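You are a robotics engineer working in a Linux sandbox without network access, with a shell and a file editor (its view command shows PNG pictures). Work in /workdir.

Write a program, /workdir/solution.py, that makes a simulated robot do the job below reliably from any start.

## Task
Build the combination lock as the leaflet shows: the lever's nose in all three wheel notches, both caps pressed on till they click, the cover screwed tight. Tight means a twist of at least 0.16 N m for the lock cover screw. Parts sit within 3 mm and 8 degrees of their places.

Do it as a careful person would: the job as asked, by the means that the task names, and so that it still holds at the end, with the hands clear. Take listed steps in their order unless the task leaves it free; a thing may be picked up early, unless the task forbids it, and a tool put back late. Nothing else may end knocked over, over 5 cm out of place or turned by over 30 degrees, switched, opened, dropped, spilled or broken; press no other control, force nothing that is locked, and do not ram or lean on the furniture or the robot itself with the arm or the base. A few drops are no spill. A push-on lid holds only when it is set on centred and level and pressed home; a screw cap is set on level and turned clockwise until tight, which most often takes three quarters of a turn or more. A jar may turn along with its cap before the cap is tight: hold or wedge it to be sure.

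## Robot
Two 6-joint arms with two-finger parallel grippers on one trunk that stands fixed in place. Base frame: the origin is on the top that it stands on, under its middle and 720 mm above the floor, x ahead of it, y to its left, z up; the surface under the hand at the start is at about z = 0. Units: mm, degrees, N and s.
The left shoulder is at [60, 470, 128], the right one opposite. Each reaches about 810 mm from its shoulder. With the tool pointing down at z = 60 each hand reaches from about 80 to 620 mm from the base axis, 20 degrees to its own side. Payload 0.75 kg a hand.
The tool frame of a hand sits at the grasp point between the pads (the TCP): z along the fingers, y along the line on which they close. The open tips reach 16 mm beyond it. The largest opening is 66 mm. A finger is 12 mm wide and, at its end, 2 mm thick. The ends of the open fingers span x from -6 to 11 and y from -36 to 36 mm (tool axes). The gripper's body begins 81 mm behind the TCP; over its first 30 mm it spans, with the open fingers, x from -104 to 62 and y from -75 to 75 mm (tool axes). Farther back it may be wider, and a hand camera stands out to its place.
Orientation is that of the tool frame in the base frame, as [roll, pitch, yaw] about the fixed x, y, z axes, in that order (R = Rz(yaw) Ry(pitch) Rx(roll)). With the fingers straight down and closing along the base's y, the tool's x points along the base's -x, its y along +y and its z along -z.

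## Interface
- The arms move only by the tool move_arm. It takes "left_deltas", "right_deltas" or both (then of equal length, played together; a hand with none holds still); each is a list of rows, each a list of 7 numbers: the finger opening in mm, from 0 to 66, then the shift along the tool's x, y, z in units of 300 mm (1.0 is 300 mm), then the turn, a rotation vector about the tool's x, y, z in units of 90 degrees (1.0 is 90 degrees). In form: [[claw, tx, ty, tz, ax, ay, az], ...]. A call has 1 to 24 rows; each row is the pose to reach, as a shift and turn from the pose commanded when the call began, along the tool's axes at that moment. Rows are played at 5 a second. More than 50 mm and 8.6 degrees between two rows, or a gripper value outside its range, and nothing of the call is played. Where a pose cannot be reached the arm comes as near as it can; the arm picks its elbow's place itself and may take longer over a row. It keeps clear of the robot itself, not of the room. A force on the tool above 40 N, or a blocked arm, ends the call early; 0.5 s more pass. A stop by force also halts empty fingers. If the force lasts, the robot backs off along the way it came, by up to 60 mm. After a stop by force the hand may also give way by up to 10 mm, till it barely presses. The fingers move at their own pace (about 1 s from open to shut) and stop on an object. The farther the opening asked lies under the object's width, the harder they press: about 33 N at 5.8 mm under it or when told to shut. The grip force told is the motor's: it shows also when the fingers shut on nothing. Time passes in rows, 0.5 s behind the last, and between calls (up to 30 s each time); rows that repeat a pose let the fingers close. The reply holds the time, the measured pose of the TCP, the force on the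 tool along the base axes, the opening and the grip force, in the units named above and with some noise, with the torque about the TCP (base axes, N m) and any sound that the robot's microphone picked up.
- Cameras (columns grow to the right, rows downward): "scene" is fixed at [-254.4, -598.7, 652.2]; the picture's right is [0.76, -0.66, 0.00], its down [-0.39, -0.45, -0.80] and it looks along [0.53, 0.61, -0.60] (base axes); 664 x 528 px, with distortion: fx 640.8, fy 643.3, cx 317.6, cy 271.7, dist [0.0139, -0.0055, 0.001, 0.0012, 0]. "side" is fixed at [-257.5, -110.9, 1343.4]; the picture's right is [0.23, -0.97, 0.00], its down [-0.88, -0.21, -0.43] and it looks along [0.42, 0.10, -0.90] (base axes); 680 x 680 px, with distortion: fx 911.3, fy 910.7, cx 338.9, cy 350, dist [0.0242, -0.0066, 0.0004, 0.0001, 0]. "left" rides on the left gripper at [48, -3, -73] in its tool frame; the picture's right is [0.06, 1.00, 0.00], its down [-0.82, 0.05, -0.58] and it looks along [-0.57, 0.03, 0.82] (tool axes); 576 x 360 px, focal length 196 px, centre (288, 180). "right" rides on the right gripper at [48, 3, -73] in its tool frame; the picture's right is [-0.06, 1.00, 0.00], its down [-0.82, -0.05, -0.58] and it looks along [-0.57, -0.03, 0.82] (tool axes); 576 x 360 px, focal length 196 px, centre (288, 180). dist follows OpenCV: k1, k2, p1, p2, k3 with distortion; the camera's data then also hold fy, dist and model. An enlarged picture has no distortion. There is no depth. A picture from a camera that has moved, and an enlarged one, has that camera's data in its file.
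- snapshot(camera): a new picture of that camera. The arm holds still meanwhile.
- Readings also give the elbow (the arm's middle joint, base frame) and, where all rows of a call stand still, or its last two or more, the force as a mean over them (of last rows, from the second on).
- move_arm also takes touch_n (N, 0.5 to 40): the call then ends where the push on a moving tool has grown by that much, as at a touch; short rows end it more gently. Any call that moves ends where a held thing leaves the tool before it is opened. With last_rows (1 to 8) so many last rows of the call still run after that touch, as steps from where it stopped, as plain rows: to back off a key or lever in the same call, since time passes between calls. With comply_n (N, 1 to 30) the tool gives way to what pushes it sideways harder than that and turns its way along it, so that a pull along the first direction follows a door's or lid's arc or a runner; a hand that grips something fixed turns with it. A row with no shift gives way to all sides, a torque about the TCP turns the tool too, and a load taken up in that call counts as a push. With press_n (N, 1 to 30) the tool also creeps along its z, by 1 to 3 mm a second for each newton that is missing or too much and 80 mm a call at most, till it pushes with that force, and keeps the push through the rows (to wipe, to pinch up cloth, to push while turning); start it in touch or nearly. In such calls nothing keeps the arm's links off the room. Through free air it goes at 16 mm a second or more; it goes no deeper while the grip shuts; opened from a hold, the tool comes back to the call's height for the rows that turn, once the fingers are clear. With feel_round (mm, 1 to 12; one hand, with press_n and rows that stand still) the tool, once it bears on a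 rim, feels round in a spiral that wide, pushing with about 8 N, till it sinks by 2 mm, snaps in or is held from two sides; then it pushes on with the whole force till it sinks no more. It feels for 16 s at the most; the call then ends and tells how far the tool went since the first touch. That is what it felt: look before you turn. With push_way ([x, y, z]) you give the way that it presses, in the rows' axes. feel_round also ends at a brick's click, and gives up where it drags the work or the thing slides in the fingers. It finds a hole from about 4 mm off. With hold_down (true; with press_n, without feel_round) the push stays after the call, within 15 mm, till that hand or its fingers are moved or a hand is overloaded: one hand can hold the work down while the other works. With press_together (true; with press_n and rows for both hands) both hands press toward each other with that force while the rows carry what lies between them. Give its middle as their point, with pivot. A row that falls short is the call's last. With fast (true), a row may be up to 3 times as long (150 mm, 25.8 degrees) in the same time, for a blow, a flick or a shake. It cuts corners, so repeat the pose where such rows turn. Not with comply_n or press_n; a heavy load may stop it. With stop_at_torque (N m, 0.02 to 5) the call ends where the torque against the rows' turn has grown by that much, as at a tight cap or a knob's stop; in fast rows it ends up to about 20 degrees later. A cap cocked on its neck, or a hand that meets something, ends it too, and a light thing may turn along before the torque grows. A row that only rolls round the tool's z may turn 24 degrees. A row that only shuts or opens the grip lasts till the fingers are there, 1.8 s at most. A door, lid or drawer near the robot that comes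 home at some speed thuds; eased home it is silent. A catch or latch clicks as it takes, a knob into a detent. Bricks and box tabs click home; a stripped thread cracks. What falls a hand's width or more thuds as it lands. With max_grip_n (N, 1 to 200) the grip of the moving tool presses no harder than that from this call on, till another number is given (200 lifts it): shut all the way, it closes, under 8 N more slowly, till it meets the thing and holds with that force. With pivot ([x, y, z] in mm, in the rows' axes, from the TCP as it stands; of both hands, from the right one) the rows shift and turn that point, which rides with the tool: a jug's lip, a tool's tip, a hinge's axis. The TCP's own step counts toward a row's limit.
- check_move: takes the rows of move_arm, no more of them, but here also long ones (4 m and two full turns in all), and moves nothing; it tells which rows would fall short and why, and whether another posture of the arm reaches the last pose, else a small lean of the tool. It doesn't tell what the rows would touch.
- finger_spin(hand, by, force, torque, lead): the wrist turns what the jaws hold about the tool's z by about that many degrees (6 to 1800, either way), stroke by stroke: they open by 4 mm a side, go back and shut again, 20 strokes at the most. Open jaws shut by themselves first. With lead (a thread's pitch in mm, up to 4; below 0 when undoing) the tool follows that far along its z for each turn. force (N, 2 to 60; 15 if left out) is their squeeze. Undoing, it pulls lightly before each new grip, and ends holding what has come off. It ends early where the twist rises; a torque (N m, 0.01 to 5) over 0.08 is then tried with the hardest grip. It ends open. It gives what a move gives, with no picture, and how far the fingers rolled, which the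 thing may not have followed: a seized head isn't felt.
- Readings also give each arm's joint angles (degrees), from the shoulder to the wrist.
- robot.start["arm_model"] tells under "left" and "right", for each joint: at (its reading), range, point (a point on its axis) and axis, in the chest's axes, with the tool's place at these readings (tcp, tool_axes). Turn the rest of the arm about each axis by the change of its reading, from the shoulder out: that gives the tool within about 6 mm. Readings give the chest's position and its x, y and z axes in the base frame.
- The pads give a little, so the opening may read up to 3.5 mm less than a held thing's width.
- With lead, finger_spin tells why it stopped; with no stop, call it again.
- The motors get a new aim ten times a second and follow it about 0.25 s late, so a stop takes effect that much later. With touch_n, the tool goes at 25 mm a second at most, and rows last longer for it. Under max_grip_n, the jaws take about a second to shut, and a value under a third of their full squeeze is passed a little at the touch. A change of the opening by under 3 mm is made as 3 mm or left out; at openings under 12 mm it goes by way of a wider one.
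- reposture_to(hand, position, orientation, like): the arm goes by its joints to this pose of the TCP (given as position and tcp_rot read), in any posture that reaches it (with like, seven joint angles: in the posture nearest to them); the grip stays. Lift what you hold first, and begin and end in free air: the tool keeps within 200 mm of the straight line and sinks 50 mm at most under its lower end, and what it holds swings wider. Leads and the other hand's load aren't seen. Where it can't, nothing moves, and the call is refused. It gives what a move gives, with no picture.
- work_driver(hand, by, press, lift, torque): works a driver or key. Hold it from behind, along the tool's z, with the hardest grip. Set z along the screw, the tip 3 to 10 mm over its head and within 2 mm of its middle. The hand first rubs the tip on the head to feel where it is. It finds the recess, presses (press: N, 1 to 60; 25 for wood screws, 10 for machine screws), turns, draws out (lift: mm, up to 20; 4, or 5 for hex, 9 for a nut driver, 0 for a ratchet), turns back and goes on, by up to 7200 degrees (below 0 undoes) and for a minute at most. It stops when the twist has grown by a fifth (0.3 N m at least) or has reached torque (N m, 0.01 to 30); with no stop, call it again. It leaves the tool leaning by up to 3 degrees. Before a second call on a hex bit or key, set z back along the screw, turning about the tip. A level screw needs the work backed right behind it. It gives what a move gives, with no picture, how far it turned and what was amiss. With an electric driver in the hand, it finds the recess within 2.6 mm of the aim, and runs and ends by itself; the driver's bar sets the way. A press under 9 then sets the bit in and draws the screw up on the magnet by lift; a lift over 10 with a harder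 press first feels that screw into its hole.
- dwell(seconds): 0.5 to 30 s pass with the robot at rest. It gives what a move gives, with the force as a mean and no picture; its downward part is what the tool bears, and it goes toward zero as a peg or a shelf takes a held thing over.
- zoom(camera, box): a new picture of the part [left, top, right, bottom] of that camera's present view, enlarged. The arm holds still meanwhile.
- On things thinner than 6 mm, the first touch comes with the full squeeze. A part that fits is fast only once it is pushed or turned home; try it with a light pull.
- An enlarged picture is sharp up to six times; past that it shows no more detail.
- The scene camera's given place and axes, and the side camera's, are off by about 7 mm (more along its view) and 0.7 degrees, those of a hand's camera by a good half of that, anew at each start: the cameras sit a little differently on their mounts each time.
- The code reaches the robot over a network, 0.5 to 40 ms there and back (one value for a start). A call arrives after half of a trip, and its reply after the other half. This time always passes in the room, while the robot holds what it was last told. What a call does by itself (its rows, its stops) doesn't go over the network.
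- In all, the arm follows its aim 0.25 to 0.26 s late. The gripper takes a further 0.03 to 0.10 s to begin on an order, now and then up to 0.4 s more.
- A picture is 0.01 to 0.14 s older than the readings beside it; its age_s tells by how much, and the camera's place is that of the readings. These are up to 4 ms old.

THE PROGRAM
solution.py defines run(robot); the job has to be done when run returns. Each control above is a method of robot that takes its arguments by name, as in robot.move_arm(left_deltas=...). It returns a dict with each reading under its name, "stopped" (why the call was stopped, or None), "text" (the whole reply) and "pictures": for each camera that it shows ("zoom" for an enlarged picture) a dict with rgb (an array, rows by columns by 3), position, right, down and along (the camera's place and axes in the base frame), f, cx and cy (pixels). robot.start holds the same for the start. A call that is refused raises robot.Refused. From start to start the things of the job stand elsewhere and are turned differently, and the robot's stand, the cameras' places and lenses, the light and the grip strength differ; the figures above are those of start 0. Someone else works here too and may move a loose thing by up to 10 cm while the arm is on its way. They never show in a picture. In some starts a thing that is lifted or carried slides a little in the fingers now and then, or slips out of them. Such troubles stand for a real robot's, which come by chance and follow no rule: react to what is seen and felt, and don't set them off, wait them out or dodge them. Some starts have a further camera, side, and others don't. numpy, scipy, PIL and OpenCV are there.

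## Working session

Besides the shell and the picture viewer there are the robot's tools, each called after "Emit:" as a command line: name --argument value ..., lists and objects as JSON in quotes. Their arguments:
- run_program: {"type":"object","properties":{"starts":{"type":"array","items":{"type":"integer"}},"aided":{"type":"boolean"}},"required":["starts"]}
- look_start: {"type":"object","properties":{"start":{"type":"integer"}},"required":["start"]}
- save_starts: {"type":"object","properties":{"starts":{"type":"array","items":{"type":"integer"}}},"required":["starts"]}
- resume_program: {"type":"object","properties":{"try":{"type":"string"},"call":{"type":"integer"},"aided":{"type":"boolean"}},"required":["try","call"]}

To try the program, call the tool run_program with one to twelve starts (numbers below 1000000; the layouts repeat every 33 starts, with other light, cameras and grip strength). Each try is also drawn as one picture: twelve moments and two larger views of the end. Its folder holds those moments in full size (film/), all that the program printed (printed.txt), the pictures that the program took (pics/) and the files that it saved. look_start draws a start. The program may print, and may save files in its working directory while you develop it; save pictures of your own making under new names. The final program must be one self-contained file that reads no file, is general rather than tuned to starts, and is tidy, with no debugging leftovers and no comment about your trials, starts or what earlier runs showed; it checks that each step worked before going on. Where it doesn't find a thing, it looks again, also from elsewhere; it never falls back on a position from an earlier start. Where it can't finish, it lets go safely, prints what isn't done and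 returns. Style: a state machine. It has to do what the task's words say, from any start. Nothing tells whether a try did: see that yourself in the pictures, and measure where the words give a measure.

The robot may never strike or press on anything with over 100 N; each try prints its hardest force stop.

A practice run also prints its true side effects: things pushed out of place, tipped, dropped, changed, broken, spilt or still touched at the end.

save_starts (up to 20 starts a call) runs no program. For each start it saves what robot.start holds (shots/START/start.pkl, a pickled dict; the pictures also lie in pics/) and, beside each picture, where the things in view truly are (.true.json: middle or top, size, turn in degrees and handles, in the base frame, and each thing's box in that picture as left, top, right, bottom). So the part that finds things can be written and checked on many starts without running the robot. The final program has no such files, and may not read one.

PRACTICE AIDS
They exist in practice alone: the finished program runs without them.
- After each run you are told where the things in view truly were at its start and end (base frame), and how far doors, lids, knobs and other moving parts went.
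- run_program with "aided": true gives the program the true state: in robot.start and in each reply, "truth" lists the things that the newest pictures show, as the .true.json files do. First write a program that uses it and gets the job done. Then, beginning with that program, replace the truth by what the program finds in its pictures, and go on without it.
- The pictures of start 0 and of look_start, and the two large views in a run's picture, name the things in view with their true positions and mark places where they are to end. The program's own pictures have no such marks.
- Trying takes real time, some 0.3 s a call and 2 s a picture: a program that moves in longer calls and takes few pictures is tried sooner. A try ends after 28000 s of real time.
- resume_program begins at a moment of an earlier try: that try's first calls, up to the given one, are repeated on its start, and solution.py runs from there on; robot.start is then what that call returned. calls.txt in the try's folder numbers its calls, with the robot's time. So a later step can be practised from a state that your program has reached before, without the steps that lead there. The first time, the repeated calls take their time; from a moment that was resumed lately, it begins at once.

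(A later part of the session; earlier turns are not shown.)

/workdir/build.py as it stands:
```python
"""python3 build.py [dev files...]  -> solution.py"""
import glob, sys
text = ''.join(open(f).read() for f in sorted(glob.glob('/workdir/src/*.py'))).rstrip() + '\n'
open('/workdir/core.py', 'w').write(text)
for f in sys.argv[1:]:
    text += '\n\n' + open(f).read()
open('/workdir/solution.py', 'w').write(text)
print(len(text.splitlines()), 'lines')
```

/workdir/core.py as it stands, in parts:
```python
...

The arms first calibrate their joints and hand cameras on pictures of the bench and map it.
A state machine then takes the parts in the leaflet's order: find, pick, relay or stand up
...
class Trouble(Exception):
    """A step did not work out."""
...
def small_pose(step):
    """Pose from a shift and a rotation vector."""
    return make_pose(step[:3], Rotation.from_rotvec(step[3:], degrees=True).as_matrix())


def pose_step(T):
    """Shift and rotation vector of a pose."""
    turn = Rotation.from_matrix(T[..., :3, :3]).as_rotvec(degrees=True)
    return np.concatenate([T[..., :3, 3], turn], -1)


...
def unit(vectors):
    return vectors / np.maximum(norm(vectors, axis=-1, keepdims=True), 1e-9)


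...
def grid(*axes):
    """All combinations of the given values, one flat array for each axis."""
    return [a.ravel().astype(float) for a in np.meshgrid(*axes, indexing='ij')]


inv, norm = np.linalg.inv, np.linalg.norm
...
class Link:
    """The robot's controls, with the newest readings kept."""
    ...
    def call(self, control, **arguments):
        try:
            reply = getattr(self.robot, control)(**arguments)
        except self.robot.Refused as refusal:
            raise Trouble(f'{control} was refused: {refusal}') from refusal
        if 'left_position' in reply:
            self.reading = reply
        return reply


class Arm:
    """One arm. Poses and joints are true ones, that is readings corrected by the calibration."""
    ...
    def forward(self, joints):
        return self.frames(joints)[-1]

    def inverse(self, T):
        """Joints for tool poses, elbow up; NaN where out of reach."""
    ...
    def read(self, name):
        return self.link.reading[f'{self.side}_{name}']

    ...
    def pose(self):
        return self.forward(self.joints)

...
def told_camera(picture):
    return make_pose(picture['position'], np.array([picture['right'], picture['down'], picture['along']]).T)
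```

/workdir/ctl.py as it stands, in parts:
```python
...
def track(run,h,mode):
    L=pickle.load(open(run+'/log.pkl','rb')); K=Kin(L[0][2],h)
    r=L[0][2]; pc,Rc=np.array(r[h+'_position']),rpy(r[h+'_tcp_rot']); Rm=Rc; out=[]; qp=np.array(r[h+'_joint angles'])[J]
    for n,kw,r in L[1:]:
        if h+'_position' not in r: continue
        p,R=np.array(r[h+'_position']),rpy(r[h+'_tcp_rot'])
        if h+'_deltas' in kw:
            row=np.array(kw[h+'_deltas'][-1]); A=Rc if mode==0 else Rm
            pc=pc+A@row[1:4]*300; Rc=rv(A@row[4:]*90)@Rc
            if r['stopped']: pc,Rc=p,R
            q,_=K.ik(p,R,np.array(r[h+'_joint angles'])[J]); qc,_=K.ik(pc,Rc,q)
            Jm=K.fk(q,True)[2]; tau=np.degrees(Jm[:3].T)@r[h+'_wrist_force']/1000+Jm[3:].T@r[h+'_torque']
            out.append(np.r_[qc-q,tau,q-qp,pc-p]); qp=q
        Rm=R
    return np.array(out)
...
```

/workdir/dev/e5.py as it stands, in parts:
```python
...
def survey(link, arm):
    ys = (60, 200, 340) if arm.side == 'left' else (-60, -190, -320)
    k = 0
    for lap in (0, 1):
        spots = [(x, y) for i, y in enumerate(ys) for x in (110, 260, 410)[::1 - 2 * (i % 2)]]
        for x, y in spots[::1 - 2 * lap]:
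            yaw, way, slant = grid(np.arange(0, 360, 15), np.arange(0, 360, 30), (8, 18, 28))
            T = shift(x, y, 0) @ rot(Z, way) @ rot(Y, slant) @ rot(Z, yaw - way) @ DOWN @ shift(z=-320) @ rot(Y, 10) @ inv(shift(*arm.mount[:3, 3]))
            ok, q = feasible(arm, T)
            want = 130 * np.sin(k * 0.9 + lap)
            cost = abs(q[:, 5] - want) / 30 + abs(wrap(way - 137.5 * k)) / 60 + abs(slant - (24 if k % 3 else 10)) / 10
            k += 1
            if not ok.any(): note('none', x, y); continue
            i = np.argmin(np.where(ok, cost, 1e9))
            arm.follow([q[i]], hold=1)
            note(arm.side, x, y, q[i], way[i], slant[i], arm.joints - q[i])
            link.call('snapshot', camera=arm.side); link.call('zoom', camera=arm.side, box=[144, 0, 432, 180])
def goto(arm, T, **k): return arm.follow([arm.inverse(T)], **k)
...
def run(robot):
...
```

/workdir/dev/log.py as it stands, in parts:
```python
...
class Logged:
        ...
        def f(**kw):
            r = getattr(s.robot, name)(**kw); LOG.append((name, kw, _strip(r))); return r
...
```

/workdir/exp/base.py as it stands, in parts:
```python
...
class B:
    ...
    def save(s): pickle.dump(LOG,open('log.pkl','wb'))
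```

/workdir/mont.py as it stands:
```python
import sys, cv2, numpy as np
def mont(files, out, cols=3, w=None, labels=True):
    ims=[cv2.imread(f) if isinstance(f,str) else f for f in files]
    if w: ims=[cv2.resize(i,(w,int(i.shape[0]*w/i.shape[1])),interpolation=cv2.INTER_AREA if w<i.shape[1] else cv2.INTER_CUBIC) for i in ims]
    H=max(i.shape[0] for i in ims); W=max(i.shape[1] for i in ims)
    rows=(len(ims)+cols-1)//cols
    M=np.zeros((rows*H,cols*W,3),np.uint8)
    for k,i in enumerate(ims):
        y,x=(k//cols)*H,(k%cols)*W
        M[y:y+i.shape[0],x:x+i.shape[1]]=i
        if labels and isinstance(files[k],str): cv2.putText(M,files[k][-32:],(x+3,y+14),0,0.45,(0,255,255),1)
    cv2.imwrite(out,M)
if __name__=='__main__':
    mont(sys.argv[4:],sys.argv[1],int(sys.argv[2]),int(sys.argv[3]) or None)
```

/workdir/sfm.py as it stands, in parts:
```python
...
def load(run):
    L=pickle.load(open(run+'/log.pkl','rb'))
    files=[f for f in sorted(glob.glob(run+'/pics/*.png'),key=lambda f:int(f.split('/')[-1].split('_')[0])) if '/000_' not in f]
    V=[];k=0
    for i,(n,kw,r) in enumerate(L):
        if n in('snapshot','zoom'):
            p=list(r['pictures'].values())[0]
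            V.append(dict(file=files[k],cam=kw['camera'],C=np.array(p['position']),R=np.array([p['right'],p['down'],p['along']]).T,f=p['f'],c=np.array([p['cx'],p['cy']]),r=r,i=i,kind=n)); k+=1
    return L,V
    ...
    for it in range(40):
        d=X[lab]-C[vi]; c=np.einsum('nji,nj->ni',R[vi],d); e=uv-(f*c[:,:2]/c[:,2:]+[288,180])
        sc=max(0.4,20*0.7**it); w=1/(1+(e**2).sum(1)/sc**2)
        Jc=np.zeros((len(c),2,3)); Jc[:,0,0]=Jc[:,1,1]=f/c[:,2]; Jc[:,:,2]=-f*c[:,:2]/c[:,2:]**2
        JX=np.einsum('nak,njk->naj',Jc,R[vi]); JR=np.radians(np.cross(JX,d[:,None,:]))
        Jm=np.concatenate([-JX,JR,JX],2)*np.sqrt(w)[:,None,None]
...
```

```bash
cd /workdir
cat > src/30_camera.py <<'EOF'
# ---------------------------------------------------------------- cameras and their calibration

class View:
    """A hand camera's picture and the true pose it was taken from."""

    def __init__(self, arm, picture):
        self.arm, self.rgb = arm, np.asarray(picture['rgb'], np.uint8)
        self.focal = float(picture['f'])
        self.centre = np.array([picture['cx'], picture['cy']]) - 0.5
        self.size = np.array(self.rgb.shape[1::-1])
        self.told_joints = arm.inverse(told_camera(picture) @ inv(arm.told_mount))
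        self.width = arm.read('grip_width')
        self.correction = np.eye(4)
        self.update()

    def update(self):
        self.tool = self.arm.forward(self.told_joints + self.arm.offset)
        self.pose = self.tool @ self.arm.mount @ self.correction
        self.eye = self.pose[:3, 3]

    def project(self, points):
        """Pixels and depths of points."""
        local = (points - self.eye) @ self.pose[:3, :3]
        depth = np.maximum(local[..., 2:], 1e-3)
        return self.focal * local[..., :2] / depth + self.centre, depth[..., 0]

    def inside(self, pixels, margin=2):
        return np.all((pixels >= margin) & (pixels < self.size - 1 - margin), -1)

    def on_plane(self, pixel, height):
        ray = self.pose[:3, :3] @ np.append((np.asarray(pixel) - self.centre) / self.focal, 1)
        return self.eye + ray * (height - self.eye[Z]) / ray[Z]

    def homography(self, corner, cell, height):
        """From a level grid (rows along x, columns along y) to pixels."""
        plane = np.array([[0, cell, corner[X]], [cell, 0, corner[Y]], [0, 0, height]], float)
        plane[:, 2] -= self.eye
        lens = np.array([[self.focal, 0, self.centre[0]], [0, self.focal, self.centre[1]], [0, 0, 1]])
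        return lens @ self.pose[:3, :3].T @ plane

    def from_above(self, image, corner, cell, shape, height):
        """An image of this view laid onto a level grid."""
        return cv2.warpPerspective(image, self.homography(corner, cell, height), shape[::-1],
                                   flags=cv2.INTER_LINEAR | cv2.WARP_INVERSE_MAP)


def bench_features(view, cell=0.7, size=720):
    """Upright SIFT features of a view laid onto the bench: pixels, places and descriptors."""
    corner = view.on_plane(view.size / 2, 0)[:2] - cell * size / 2
    grey = cv2.cvtColor(view.rgb, cv2.COLOR_RGB2GRAY).astype(np.float32)
    grey = np.clip(120 * (grey / np.median(grey)) ** 0.6, 1, 255)
    flat = view.from_above(grey, corner, cell, (size, size), 5).astype(np.uint8)
    sift = cv2.SIFT_create(1300, contrastThreshold=0.008)
    found = sift.detect(flat, cv2.erode((flat > 0).astype(np.uint8), np.ones((15, 15))))
    keys = list({key.pt: key for key in found}.values())
    for key in keys:
        key.angle = 0
    keys, descriptors = sift.compute(flat, keys)
    if len(keys) < 12:
        return np.zeros((0, 2)), np.zeros((0, 2)), np.zeros((0, 128), np.float32)
    spots = np.array([key.pt for key in keys]) - 0.25
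    places = corner + cell * spots[:, ::-1]
    pixels, _ = view.project(np.c_[places, np.full(len(places), 5)])
    return pixels, places, np.sqrt(descriptors / descriptors.sum(1, keepdims=True))


def match_features(first, second, reach=75):
    """Index pairs of the features that two views share."""
    (_, here, mine), (_, there, yours) = first, second
    if min(len(here), len(there)) < 12 or norm(here.mean(0) - there.mean(0)) > 330:
        return np.zeros((0, 2), int)
    likeness = mine @ yours.T
    for axis in (X, Y):
        likeness *= abs(here[:, axis, None].astype(np.float32) - there[:, axis].astype(np.float32)) < reach
    rows, best = np.arange(len(here)), likeness.argmax(1)
    top, mutual = likeness[rows, best], likeness.argmax(0)[best] == rows
    likeness[rows, best] = 0
    good = rows[mutual & (top > 0.88) & (1 - top < 0.7 * (1 - likeness.max(1)))]
    if len(good) >= 12:
        _, agree = cv2.findHomography(here[good], there[best[good]], cv2.RANSAC, 4.0)
        if agree is not None and agree.sum() >= 12:
            return np.c_[good, best[good]][agree.ravel() > 0]
    return np.zeros((0, 2), int)


def feature_tracks(views):
    """Landmarks seen three times or more: for each sighting its view, landmark and pixel; their places."""
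    features = [bench_features(view) for view in views]
    first = np.cumsum([0] + [len(f[0]) for f in features])
    pairs = np.vstack([match_features(features[i], features[j]) + first[[i, j]]
                       for i in range(len(views)) for j in range(i)])
    graph = sparse.coo_matrix((np.ones(len(pairs)), pairs.T), shape=(first[-1], first[-1]))
    label = connected_components(graph, directed=False)[1]
    keep = np.bincount(label)[label] >= 3
    if keep.sum() < 300:
        raise Trouble('the pictures of the bench do not overlap')
    landmark = np.unique(label[keep], return_inverse=True)[1]
    pixels, places = (np.vstack([f[k] for f in features])[keep] for k in (0, 1))
    points = np.zeros((landmark.max() + 1, 3))
    points[landmark, :2] = places
    return np.repeat(np.arange(len(views)), np.diff(first))[keep], landmark, pixels, points


def camera_slopes(view):
    """How the camera moves, in its own axes, with the six joint offsets and with its mount."""
    joints = view.told_joints + view.arm.offset + 0.01 * np.eye(6)
    moved = view.arm.forward(joints) @ view.arm.mount @ view.correction
    return np.c_[100 * pose_step(inv(view.pose) @ moved).T, np.eye(6)]


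def calibrate(arms, views, rounds=24):
    """Bundle adjustment of the joint offsets and camera mounts; gives the median error in pixels."""
    seen_in, landmark, pixels, points = feature_tracks(views)
    count, rows = len(views), np.repeat(np.arange(2 * len(pixels)), 9)
    columns = np.c_[6 * seen_in[:, None] + np.arange(6), 6 * count + 3 * landmark[:, None] + np.arange(3)]
    spread = np.r_[np.tile([3.0] * 6 + [6.0] * 3 + [0.4] * 3, len(arms)), np.tile([0.3] * 3 + [0.06] * 3, count)]
    stiffness = (0.4 / spread) ** 2
    focal = np.array([view.focal for view in views])[seen_in, None]
    centre = np.array([view.centre for view in views])[seen_in]
    for turn in range(rounds):
        poses = np.array([view.pose for view in views])[seen_in]
        local = np.einsum('nji,nj->ni', poses[:, :3, :3], points[landmark] - poses[:, :3, 3])
        error = pixels - centre - focal * local[:, :2] / local[:, 2:]
        tolerance = max(0.6, 40 * 0.7 ** turn)
        weight = 1 / np.sqrt(1 + (error ** 2).sum(1) / tolerance ** 2)
        slope = np.zeros((len(local), 2, 3))
        slope[:, 0, 0] = slope[:, 1, 1] = focal[:, 0] / local[:, 2]
        slope[:, :, 2] = -focal * local[:, :2] / local[:, 2:] ** 2
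        slope *= weight[:, None, None]
        blocks = np.concatenate([-slope, np.radians(np.cross(slope, local[:, None])),
                                 np.einsum('nak,njk->naj', slope, poses[:, :3, :3])], 2)
        jacobian = sparse.csr_matrix((blocks.ravel(), (rows, np.repeat(columns, 2, 0).ravel())))
        on_bench = np.zeros_like(points) + 1e-5
        on_bench[:, Z] += 0.1 / tolerance ** 2 / (1 + (points[:, Z] / (2 * tolerance)) ** 2) ** 2
        normal = (jacobian.T @ jacobian + sparse.diags(np.r_[np.zeros(6 * count), on_bench.ravel()])).tocsr()
        pull = jacobian.T @ (error * weight[:, None]).ravel()
        pull[6 * count + Z::3] -= on_bench[:, Z] * points[:, Z]
        cameras, marks = slice(6 * count), slice(6 * count, None)
        loose = normal[marks, marks].tobsr((3, 3))
        loose.data[:] = inv(loose.data)
        coupling = normal[cameras, marks]
        reduced = normal[cameras, cameras].toarray() - (coupling @ loose @ coupling.T).toarray()
        chain = np.c_[np.zeros((6 * count, 12 * len(arms))), np.eye(6 * count)]
        for i, view in enumerate(views):
            k = arms.index(view.arm)
            chain[6 * i:6 * i + 6, 12 * k:12 * k + 12] = camera_slopes(view)
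        now = np.concatenate([np.r_[arm.offset, pose_step(inv(arm.told_mount) @ arm.mount)] for arm in arms]
                             + [pose_step(view.correction) for view in views])
        step = np.linalg.solve(chain.T @ reduced @ chain + np.diag(stiffness),
                               chain.T @ (pull[cameras] - coupling @ (loose @ pull[marks])) - stiffness * now)
        points += np.clip(loose @ (pull[marks] - coupling.T @ (chain @ step)), -40, 40).reshape(-1, 3)
        for arm, change in zip(arms, step.reshape(-1, 12) if count % 2 == 0 else step[:-6].reshape(-1, 12)):
            arm.offset, arm.aim = arm.offset + change[:6], arm.aim + change[:6]
            arm.mount = arm.mount @ small_pose(change[6:])
        for view, change in zip(views, step[12 * len(arms):].reshape(-1, 6)):
            view.correction = view.correction @ small_pose(change)
            view.update()
    return float(np.median(norm(error, axis=1)))


EOF
sed -i 's/step.reshape(-1, 12) if count % 2 == 0 else step\[:-6\].reshape(-1, 12)/step[:12 * len(arms)].reshape(-1, 12)/' src/30_camera.py
cat > dev/off.py <<'EOF'
"""offline access to logged runs"""
import pickle, glob, os, time, sys
from core import *
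np.set_printoptions(precision=2, suppress=True, linewidth=200)
class _R: pass
def load(run, upto=None):
    if not run.startswith('/'): run = '/workdir/runs/' + run
    L = pickle.load(open(run + '/log.pkl', 'rb'))
    R = _R(); R.start = L[0][2]; link = Link(R); arms = [Arm(link, 'left'), Arm(link, 'right')]
    files = {int(os.path.basename(f).split('_')[0]): f for f in glob.glob(run + '/pics/*.png')}
    views = []; truth = {}
    for i, (n, kw, r) in enumerate(L[:upto]):
        if 'left_position' in r: link.reading = r
        for t in r.get('truth') or []:
            key = t['name']
            if key in ('wheel spacer', 'lock cover screw'):
                k = 0
                while f'{key}{k}' in truth and norm(np.subtract(truth[f'{key}{k}']['centre'], t['centre'])) > 5: k += 1
                key = f'{key}{k}'
            truth.setdefault(key, t)
        if n in ('snapshot', 'zoom') and kw['camera'] in ('left', 'right'):
            p = dict(list(r['pictures'].values())[0]); p['rgb'] = cv2.imread(files[i])[..., ::-1].copy()
            v = View(arms[kw['camera'] == 'right'], p); v.i = i; v.kind = n; views.append(v)
    return L, arms, views, truth
def calibrated(run):
    L, arms, views, truth = load(run); f = f'/workdir/runs/{run}/cal.pkl'
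    if not os.path.exists(f):
        Z_ = [v for v in views[:72] if v.kind == 'zoom']; e = calibrate(arms, Z_)
        pickle.dump(([(a.offset, a.mount) for a in arms], {v.i: v.correction for v in Z_}, e), open(f, 'wb'))
    A, C, e = pickle.load(open(f, 'rb'))
    for a, (o, m) in zip(arms, A): a.offset, a.mount = o, m
    for v in views: v.correction = C.get(v.i, C.get(v.i + 1, np.eye(4))); v.update()
    return L, arms, views, truth
EOF
python3 build.py; cat > /tmp/t1.py <<'EOF'
from dev.off import *
for s in sys.argv[1:]:
    t=time.time(); L,arms,views,truth=calibrated('008_start'+s); e=pickle.load(open(f'/workdir/runs/008_start{s}/cal.pkl','rb'))[2]
    print(s,'t %.0f err %.2f'%(time.time()-t,e),'corr',np.std([pose_step(v.correction) for v in views],0))
    for a in arms: print('   ',a.offset,pose_step(a.mount@inv(a.told_mount))[3:],a.mount[:3,3])
EOF
export OMP_NUM_THREADS=1 OPENBLAS_NUM_THREADS=1; python3 /tmp/t1.py 0 1 3 7 8 9 > /tmp/a.txt & python3 /tmp/t1.py 11 13 16 19 20 22 > /tmp/b.txt; wait; cat /tmp/a.txt /tmp/b.txt
```

```text
387 linesTraceback (most recent call last):
  File "/tmp/t1.py", line 3, in <module>
    t=time.time(); L,arms,views,truth=calibrated('008_start'+s); e=pickle.load(open(f'/workdir/runs/008_start{s}/cal.pkl','rb'))[2]
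                                      ~~~~~~~~~~^^^^^^^^^^^^^^^
  File "/workdir/dev/off.py", line 26, in calibrated
    L, arms, views, truth = load(run); f = f'/workdir/runs/{run}/cal.pkl'
                            ~~~~^^^^^
  File "/workdir/dev/off.py", line 22, in load
    p = dict(list(r['pictures'].values())[0]); p['rgb'] = cv2.imread(files[i])[..., ::-1].copy()
                                                                     ~~~~~^^^
KeyError: 5
Traceback (most recent call last):
  File "/tmp/t1.py", line 3, in <module>
    t=time.time(); L,arms,views,truth=calibrated('008_start'+s); e=pickle.load(open(f'/workdir/runs/008_start{s}/cal.pkl','rb'))[2]
                                      ~~~~~~~~~~^^^^^^^^^^^^^^^
  File "/workdir/dev/off.py", line 26, in calibrated
    L, arms, views, truth = load(run); f = f'/workdir/runs/{run}/cal.pkl'
                            ~~~~^^^^^
  File "/workdir/dev/off.py", line 22, in load
    p = dict(list(r['pictures'].values())[0]); p['rgb'] = cv2.imread(files[i])[..., ::-1].copy()
                                                                     ~~~~~^^^
KeyError: 5
```

```bash
cd /workdir; ls runs/008_start0/pics | grep png | head -12 | tr '\n' ' '; head -12 runs/008_start0/calls.txt | tr '\n' ';'; python3 -c "
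import pickle; L=pickle.load(open('runs/008_start0/log.pkl','rb')); print([l[0] for l in L[:12]]); print({k:v for k,v in L[1][2].items() if k not in('truth','text')}); print(L[1][2]['text'][:300])"
```

```text
000_left.png 000_right.png 000_scene.png 000_side.png 006_left.png 007_zoom.png 011_left.png 012_zoom.png 014_left.png 015_zoom.png 017_left.png 018_zoom.png 1 0.8 s reposture_to;2 1.6 s reposture_to;3 4.1 s move_arm;4 7.9 s move_arm;5 7.9 s snapshot;6 8.0 s zoom;7 12.5 s move_arm;8 13.5 s move_arm;9 13.5 s snapshot;10 13.6 s zoom;11 15.7 s move_arm;12 15.7 s snapshot;['start', 'reposture_to', 'reposture_to', 'move_arm', 'move_arm', 'snapshot', 'zoom', 'move_arm', 'move_arm', 'snapshot', 'zoom', 'move_arm']
{'stopped': None, 't': 0.8, 'left_position': [339.2, 244.5, 219.6], 'left_tcp_rot': [179.2, -1.0, 179.8], 'left_wrist_force': [1.0, -2.1, -1.0], 'left_torque': [0.03, -0.03, 0.03], 'left_grip_width': 66.0, 'left_grip_force': 0.0, 'left_joint angles': [39.0, 0.7, 0.0, 90.8, 0.0, 89.8, 38.8], 'left_elbow': [109.0, 429.9, 427.0], 'right_position': [348.7, -44.6, 216.3], 'right_tcp_rot': [-178.7, -0.9, -179.6], 'right_wrist_force': [-2.7, -4.9, -2.4], 'right_torque': [0.06, 0.04, -0.01], 'right_grip_width': 66.0, 'right_grip_force': 0.0, 'right_joint angles': [55.8, 38.6, 0.0, 33.9, 0.0, 109.1, 55.3], 'right_elbow': [191.0, -277.0, 324.8], 'chest position': [-0.1, 0.0, 128.1], 'chest axes': [[1.0, 0.0, 0.0], [0.0, 1.0, 0.0], [0.0, 0.0, 1.0]], 'pictures': {}}
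t: 0.8
left_position: [339.2, 244.5, 219.6]
left_tcp_rot: [179.2, -1.0, 179.8]
left_wrist_force: [1.0, -2.1, -1.0]
left_torque: [0.03, -0.03, 0.03]
left_grip_width: 66.0
left_grip_force: 0.0
left_joint angles: [39.0, 0.7, 0.0, 90.8, 0.0, 89.8, 38.8]
left_elbow: [109.0, 429.9, 427.0]
right_position: 
```

```bash
cd /workdir; python3 - <<'EOF'
s=open('dev/off.py').read()
s=s.replace("files = {int(os.path.basename(f).split('_')[0]): f for f in glob.glob(run + '/pics/*.png')}",
"""fs = sorted((f for f in glob.glob(run + '/pics/*.png') if '/000_' not in f), key=lambda f: int(os.path.basename(f).split('_')[0]))
    files = dict(zip([i for i, l in enumerate(L) if l[0] in ('snapshot', 'zoom')], fs))""")
open('dev/off.py','w').write(s)
EOF
export OMP_NUM_THREADS=1 OPENBLAS_NUM_THREADS=1; python3 /tmp/t1.py 0 1 3 7 8 9 > /tmp/a.txt & python3 /tmp/t1.py 11 13 16 19 20 22 > /tmp/b.txt; wait; cat /tmp/a.txt /tmp/b.txt
```

```text
0 t 13 err 0.34 corr [0.12 0.14 0.12 0.03 0.03 0.03]
    [-0.67  0.   -0.1   1.57  0.66 -0.89] [ 0.11 -0.15  0.04] [ 44.78  -8.22 -73.34]
    [-0.35  0.26  0.29  1.15 -0.67 -2.37] [ 0.41  0.19 -0.03] [ 51.05   1.56 -72.37]
1 t 14 err 0.40 corr [0.18 0.24 0.26 0.05 0.04 0.04]
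    [-1.23 -0.17  0.01  2.71  1.39  3.48] [ 0.12 -0.32 -0.05] [ 50.54  -4.91 -80.65]
    [-1.28 -0.14  0.47  4.   -0.38 -3.97] [-0.23  0.22 -0.07] [ 44.76   3.59 -62.55]
3 t 10 err 0.37 corr [0.16 0.21 0.22 0.05 0.04 0.05]
    [ 1.58  0.48 -0.06 -5.32  1.05  7.15] [ 0.42  0.29 -0.13] [ 51.22  -3.26 -74.08]
    [ 1.73 -0.14 -0.03 -3.64 -0.16  1.44] [-0.22 -0.07  0.03] [ 49.07   2.39 -70.26]
7 t 11 err 0.39 corr [0.13 0.14 0.15 0.03 0.03 0.04]
    [-0.72  0.02  0.22  1.18  0.66 -2.86] [0.23 0.46 0.04] [ 53.21   0.18 -76.35]
    [-0.53 -0.05  0.03  2.02 -0.32 -1.21] [-0.13  0.04 -0.02] [ 40.15   2.85 -68.14]
8 t 11 err 0.36 corr [0.13 0.13 0.16 0.03 0.02 0.03]
    [-1.74 -0.12  0.16  2.94  2.75  2.66] [-0.1   0.   -0.05] [ 47.84  -1.3  -72.38]
    [ 0.09 -0.18  0.21  1.42 -0.55  1.27] [0.31 0.09 0.02] [ 41.03   1.63 -66.47]
9 t 11 err 0.37 corr [0.11 0.1  0.13 0.03 0.03 0.03]
    [-0.4  -0.19 -0.    0.76 -0.83 -0.5 ] [-0.15  0.04  0.01] [ 49.18  -2.52 -73.04]
    [ 1.39  0.36 -0.22 -3.44 -1.77 -4.93] [ 0.11 -0.52 -0.09] [ 50.02   4.54 -69.71]
11 t 14 err 0.37 corr [0.12 0.12 0.14 0.03 0.03 0.03]
    [-0.09 -0.25  0.58 -1.25  1.84  1.25] [-0.25  0.43 -0.03] [ 51.68  -2.42 -79.29]
    [ 0.88 -0.07  0.11 -0.92 -0.15  2.03] [-0.08  0.46  0.04] [ 47.46   1.05 -72.26]
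13 t 13 err 0.33 corr [0.14 0.15 0.16 0.03 0.03 0.04]
    [-0.37 -0.02 -0.02  2.21 -0.2   2.17] [ 0.09 -0.18 -0.02] [ 49.53  -8.12 -69.51]
    [-0.02  0.02  0.2  -0.68  1.1   0.05] [ 0.01 -0.42  0.  ] [ 47.87   1.86 -72.06]
16 t 11 err 0.28 corr [0.08 0.14 0.13 0.03 0.02 0.02]
    [ 0.98  0.21 -0.14 -1.26 -0.96  1.55] [-0.15 -0.02 -0.05] [ 47.75   2.31 -69.7 ]
    [ 0.18 -0.05  0.32 -2.29  1.07 -0.48] [-0.03 -0.16 -0.  ] [ 41.13   1.39 -69.3 ]
19 t 12 err 0.47 corr [0.13 0.1  0.14 0.02 0.03 0.03]
    [ 0.76  0.26 -0.1  -4.16 -0.07  0.43] [0.1  0.35 0.01] [ 52.14  -8.05 -74.78]
    [ 0.87  0.13 -0.11 -0.17 -2.68  0.5 ] [ 0.3  -0.46  0.01] [ 47.49   3.12 -72.33]
20 t 11 err 0.30 corr [0.11 0.1  0.15 0.02 0.03 0.03]
    [-0.65 -0.05 -0.17  0.9  -0.   -4.93] [ 0.25 -0.26  0.1 ] [ 47.28  -7.67 -76.03]
    [-0.12 -0.12  0.21  1.3  -2.26 -3.04] [ 0.15 -0.2  -0.06] [ 41.15   3.05 -72.05]
22 t 13 err 0.41 corr [0.11 0.13 0.13 0.02 0.02 0.03]
    [ 0.68  0.3  -0.37 -2.36  0.15 -1.26] [ 0.09 -0.22  0.01] [ 50.79   1.13 -76.22]
    [ 0.08 -0.22 -0.15  0.13  0.2  -0.57] [-0.07 -0.18 -0.  ] [ 42.45   0.61 -69.63]
```

```bash
cd /workdir; cat > /tmp/t2.py <<'EOF'
from dev.off import *
from mont import mont
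def fmask(v):
    m=np.ones((360,576),np.uint8)
    k=v.focal/195.6
    for P in ([[0,130],[110,125],[245,105],[250,160],[170,360],[0,360]],[[576,150],[480,140],[345,112],[335,165],[420,360],[576,360]]):
        cv2.fillPoly(m,[((np.array(P)-[288,180])*k+v.centre).astype(np.int32)],0)
    return m
corner=np.array([-40,-440.]); cell=2; shape=(330,540)
out=[]
for s in sys.argv[1:]:
    L,arms,views,truth=calibrated('008_start'+s); t=time.time()
    hs=np.r_[-4:24:2,24:124:4]
    S=np.zeros((len(hs),)+shape,np.float32)
    pre=[]
    for v in views:
        g=np.log(v.rgb.astype(np.float32).mean(2)+12)
        g=cv2.GaussianBlur(g,(0,0),1.0 if v.kind=='zoom' else 0.6)
        m=fmask(v).astype(np.float32); m[:2]=m[-2:]=0; m[:,:2]=m[:,-2:]=0
        u,w=np.meshgrid(np.arange(576),np.arange(360)); ray=unit(np.dstack([(u-v.centre[0])/v.focal,(w-v.centre[1])/v.focal,np.ones(u.shape)]))@v.pose[:3,:3].T
        m*=np.clip((-ray[...,2]-0.55)/0.15,0,1)
        pre.append(np.dstack([g,m]).astype(np.float32))
    for k,h in enumerate(hs):
        G=np.zeros(shape+(2,),np.float32); Q=np.zeros(shape,np.float32); N=Q.copy(); N2=Q.copy()
        for v,p in zip(views,pre):
            w=v.from_above(p,corner,cell,shape,h); m=cv2.erode(w[...,1].copy(),None); g=w[...,0].copy()
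            gx=cv2.Sobel(g,-1,1,0,scale=1/8); gy=cv2.Sobel(g,-1,0,1,scale=1/8); n=m/np.sqrt(gx*gx+gy*gy+0.012**2)
            gx*=n; gy*=n; G[...,0]+=gx; G[...,1]+=gy; Q+=gx*gx+gy*gy; N+=m; N2+=m*m
        S[k]=((G**2).sum(2)-Q)/(N*N-N2+20)
    print(s,time.time()-t,'views',np.percentile(N,[10,50,90]))
    np.save(f'/tmp/S{s}.npy',S.astype(np.float16))
    B=np.array([cv2.GaussianBlur(x,(0,0),2) for x in S]); H=hs[B.argmax(0)]; C=B.max(0)
    im=cv2.applyColorMap(np.clip(np.sqrt(np.maximum(H+4,0))*22,0,255).astype('uint8'),cv2.COLORMAP_JET)*np.clip(C/0.15,0,1)[...,None]
    st=[]
    for v,p in zip(views,pre):
        w=v.from_above(v.rgb,corner,cell,shape,5).astype(np.float16); w[v.from_above(p,corner,cell,shape,5)[...,1]<.9]=np.nan; st.append(w)
    mo=np.nan_to_num(np.nanmedian(np.array(st,np.float32),0))
    out+=[np.clip(mo[::-1,::-1,::-1]*100/np.median(mo),0,255).astype('uint8'),im.astype('uint8')[::-1,::-1]]
mont(out,'pics/m1.png',2,900)
EOF
python3 /tmp/t2.py 0 8 19 2>&1 | grep -v Warn
```

```text
  mo=np.nan_to_num(np.nanmedian(np.array(st,np.float32),0))
0 15.946850299835205 views [0.   3.   8.93]
8 14.20323371887207 views [0. 3. 9.]
19 16.608678579330444 views [0. 3. 9.]
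```

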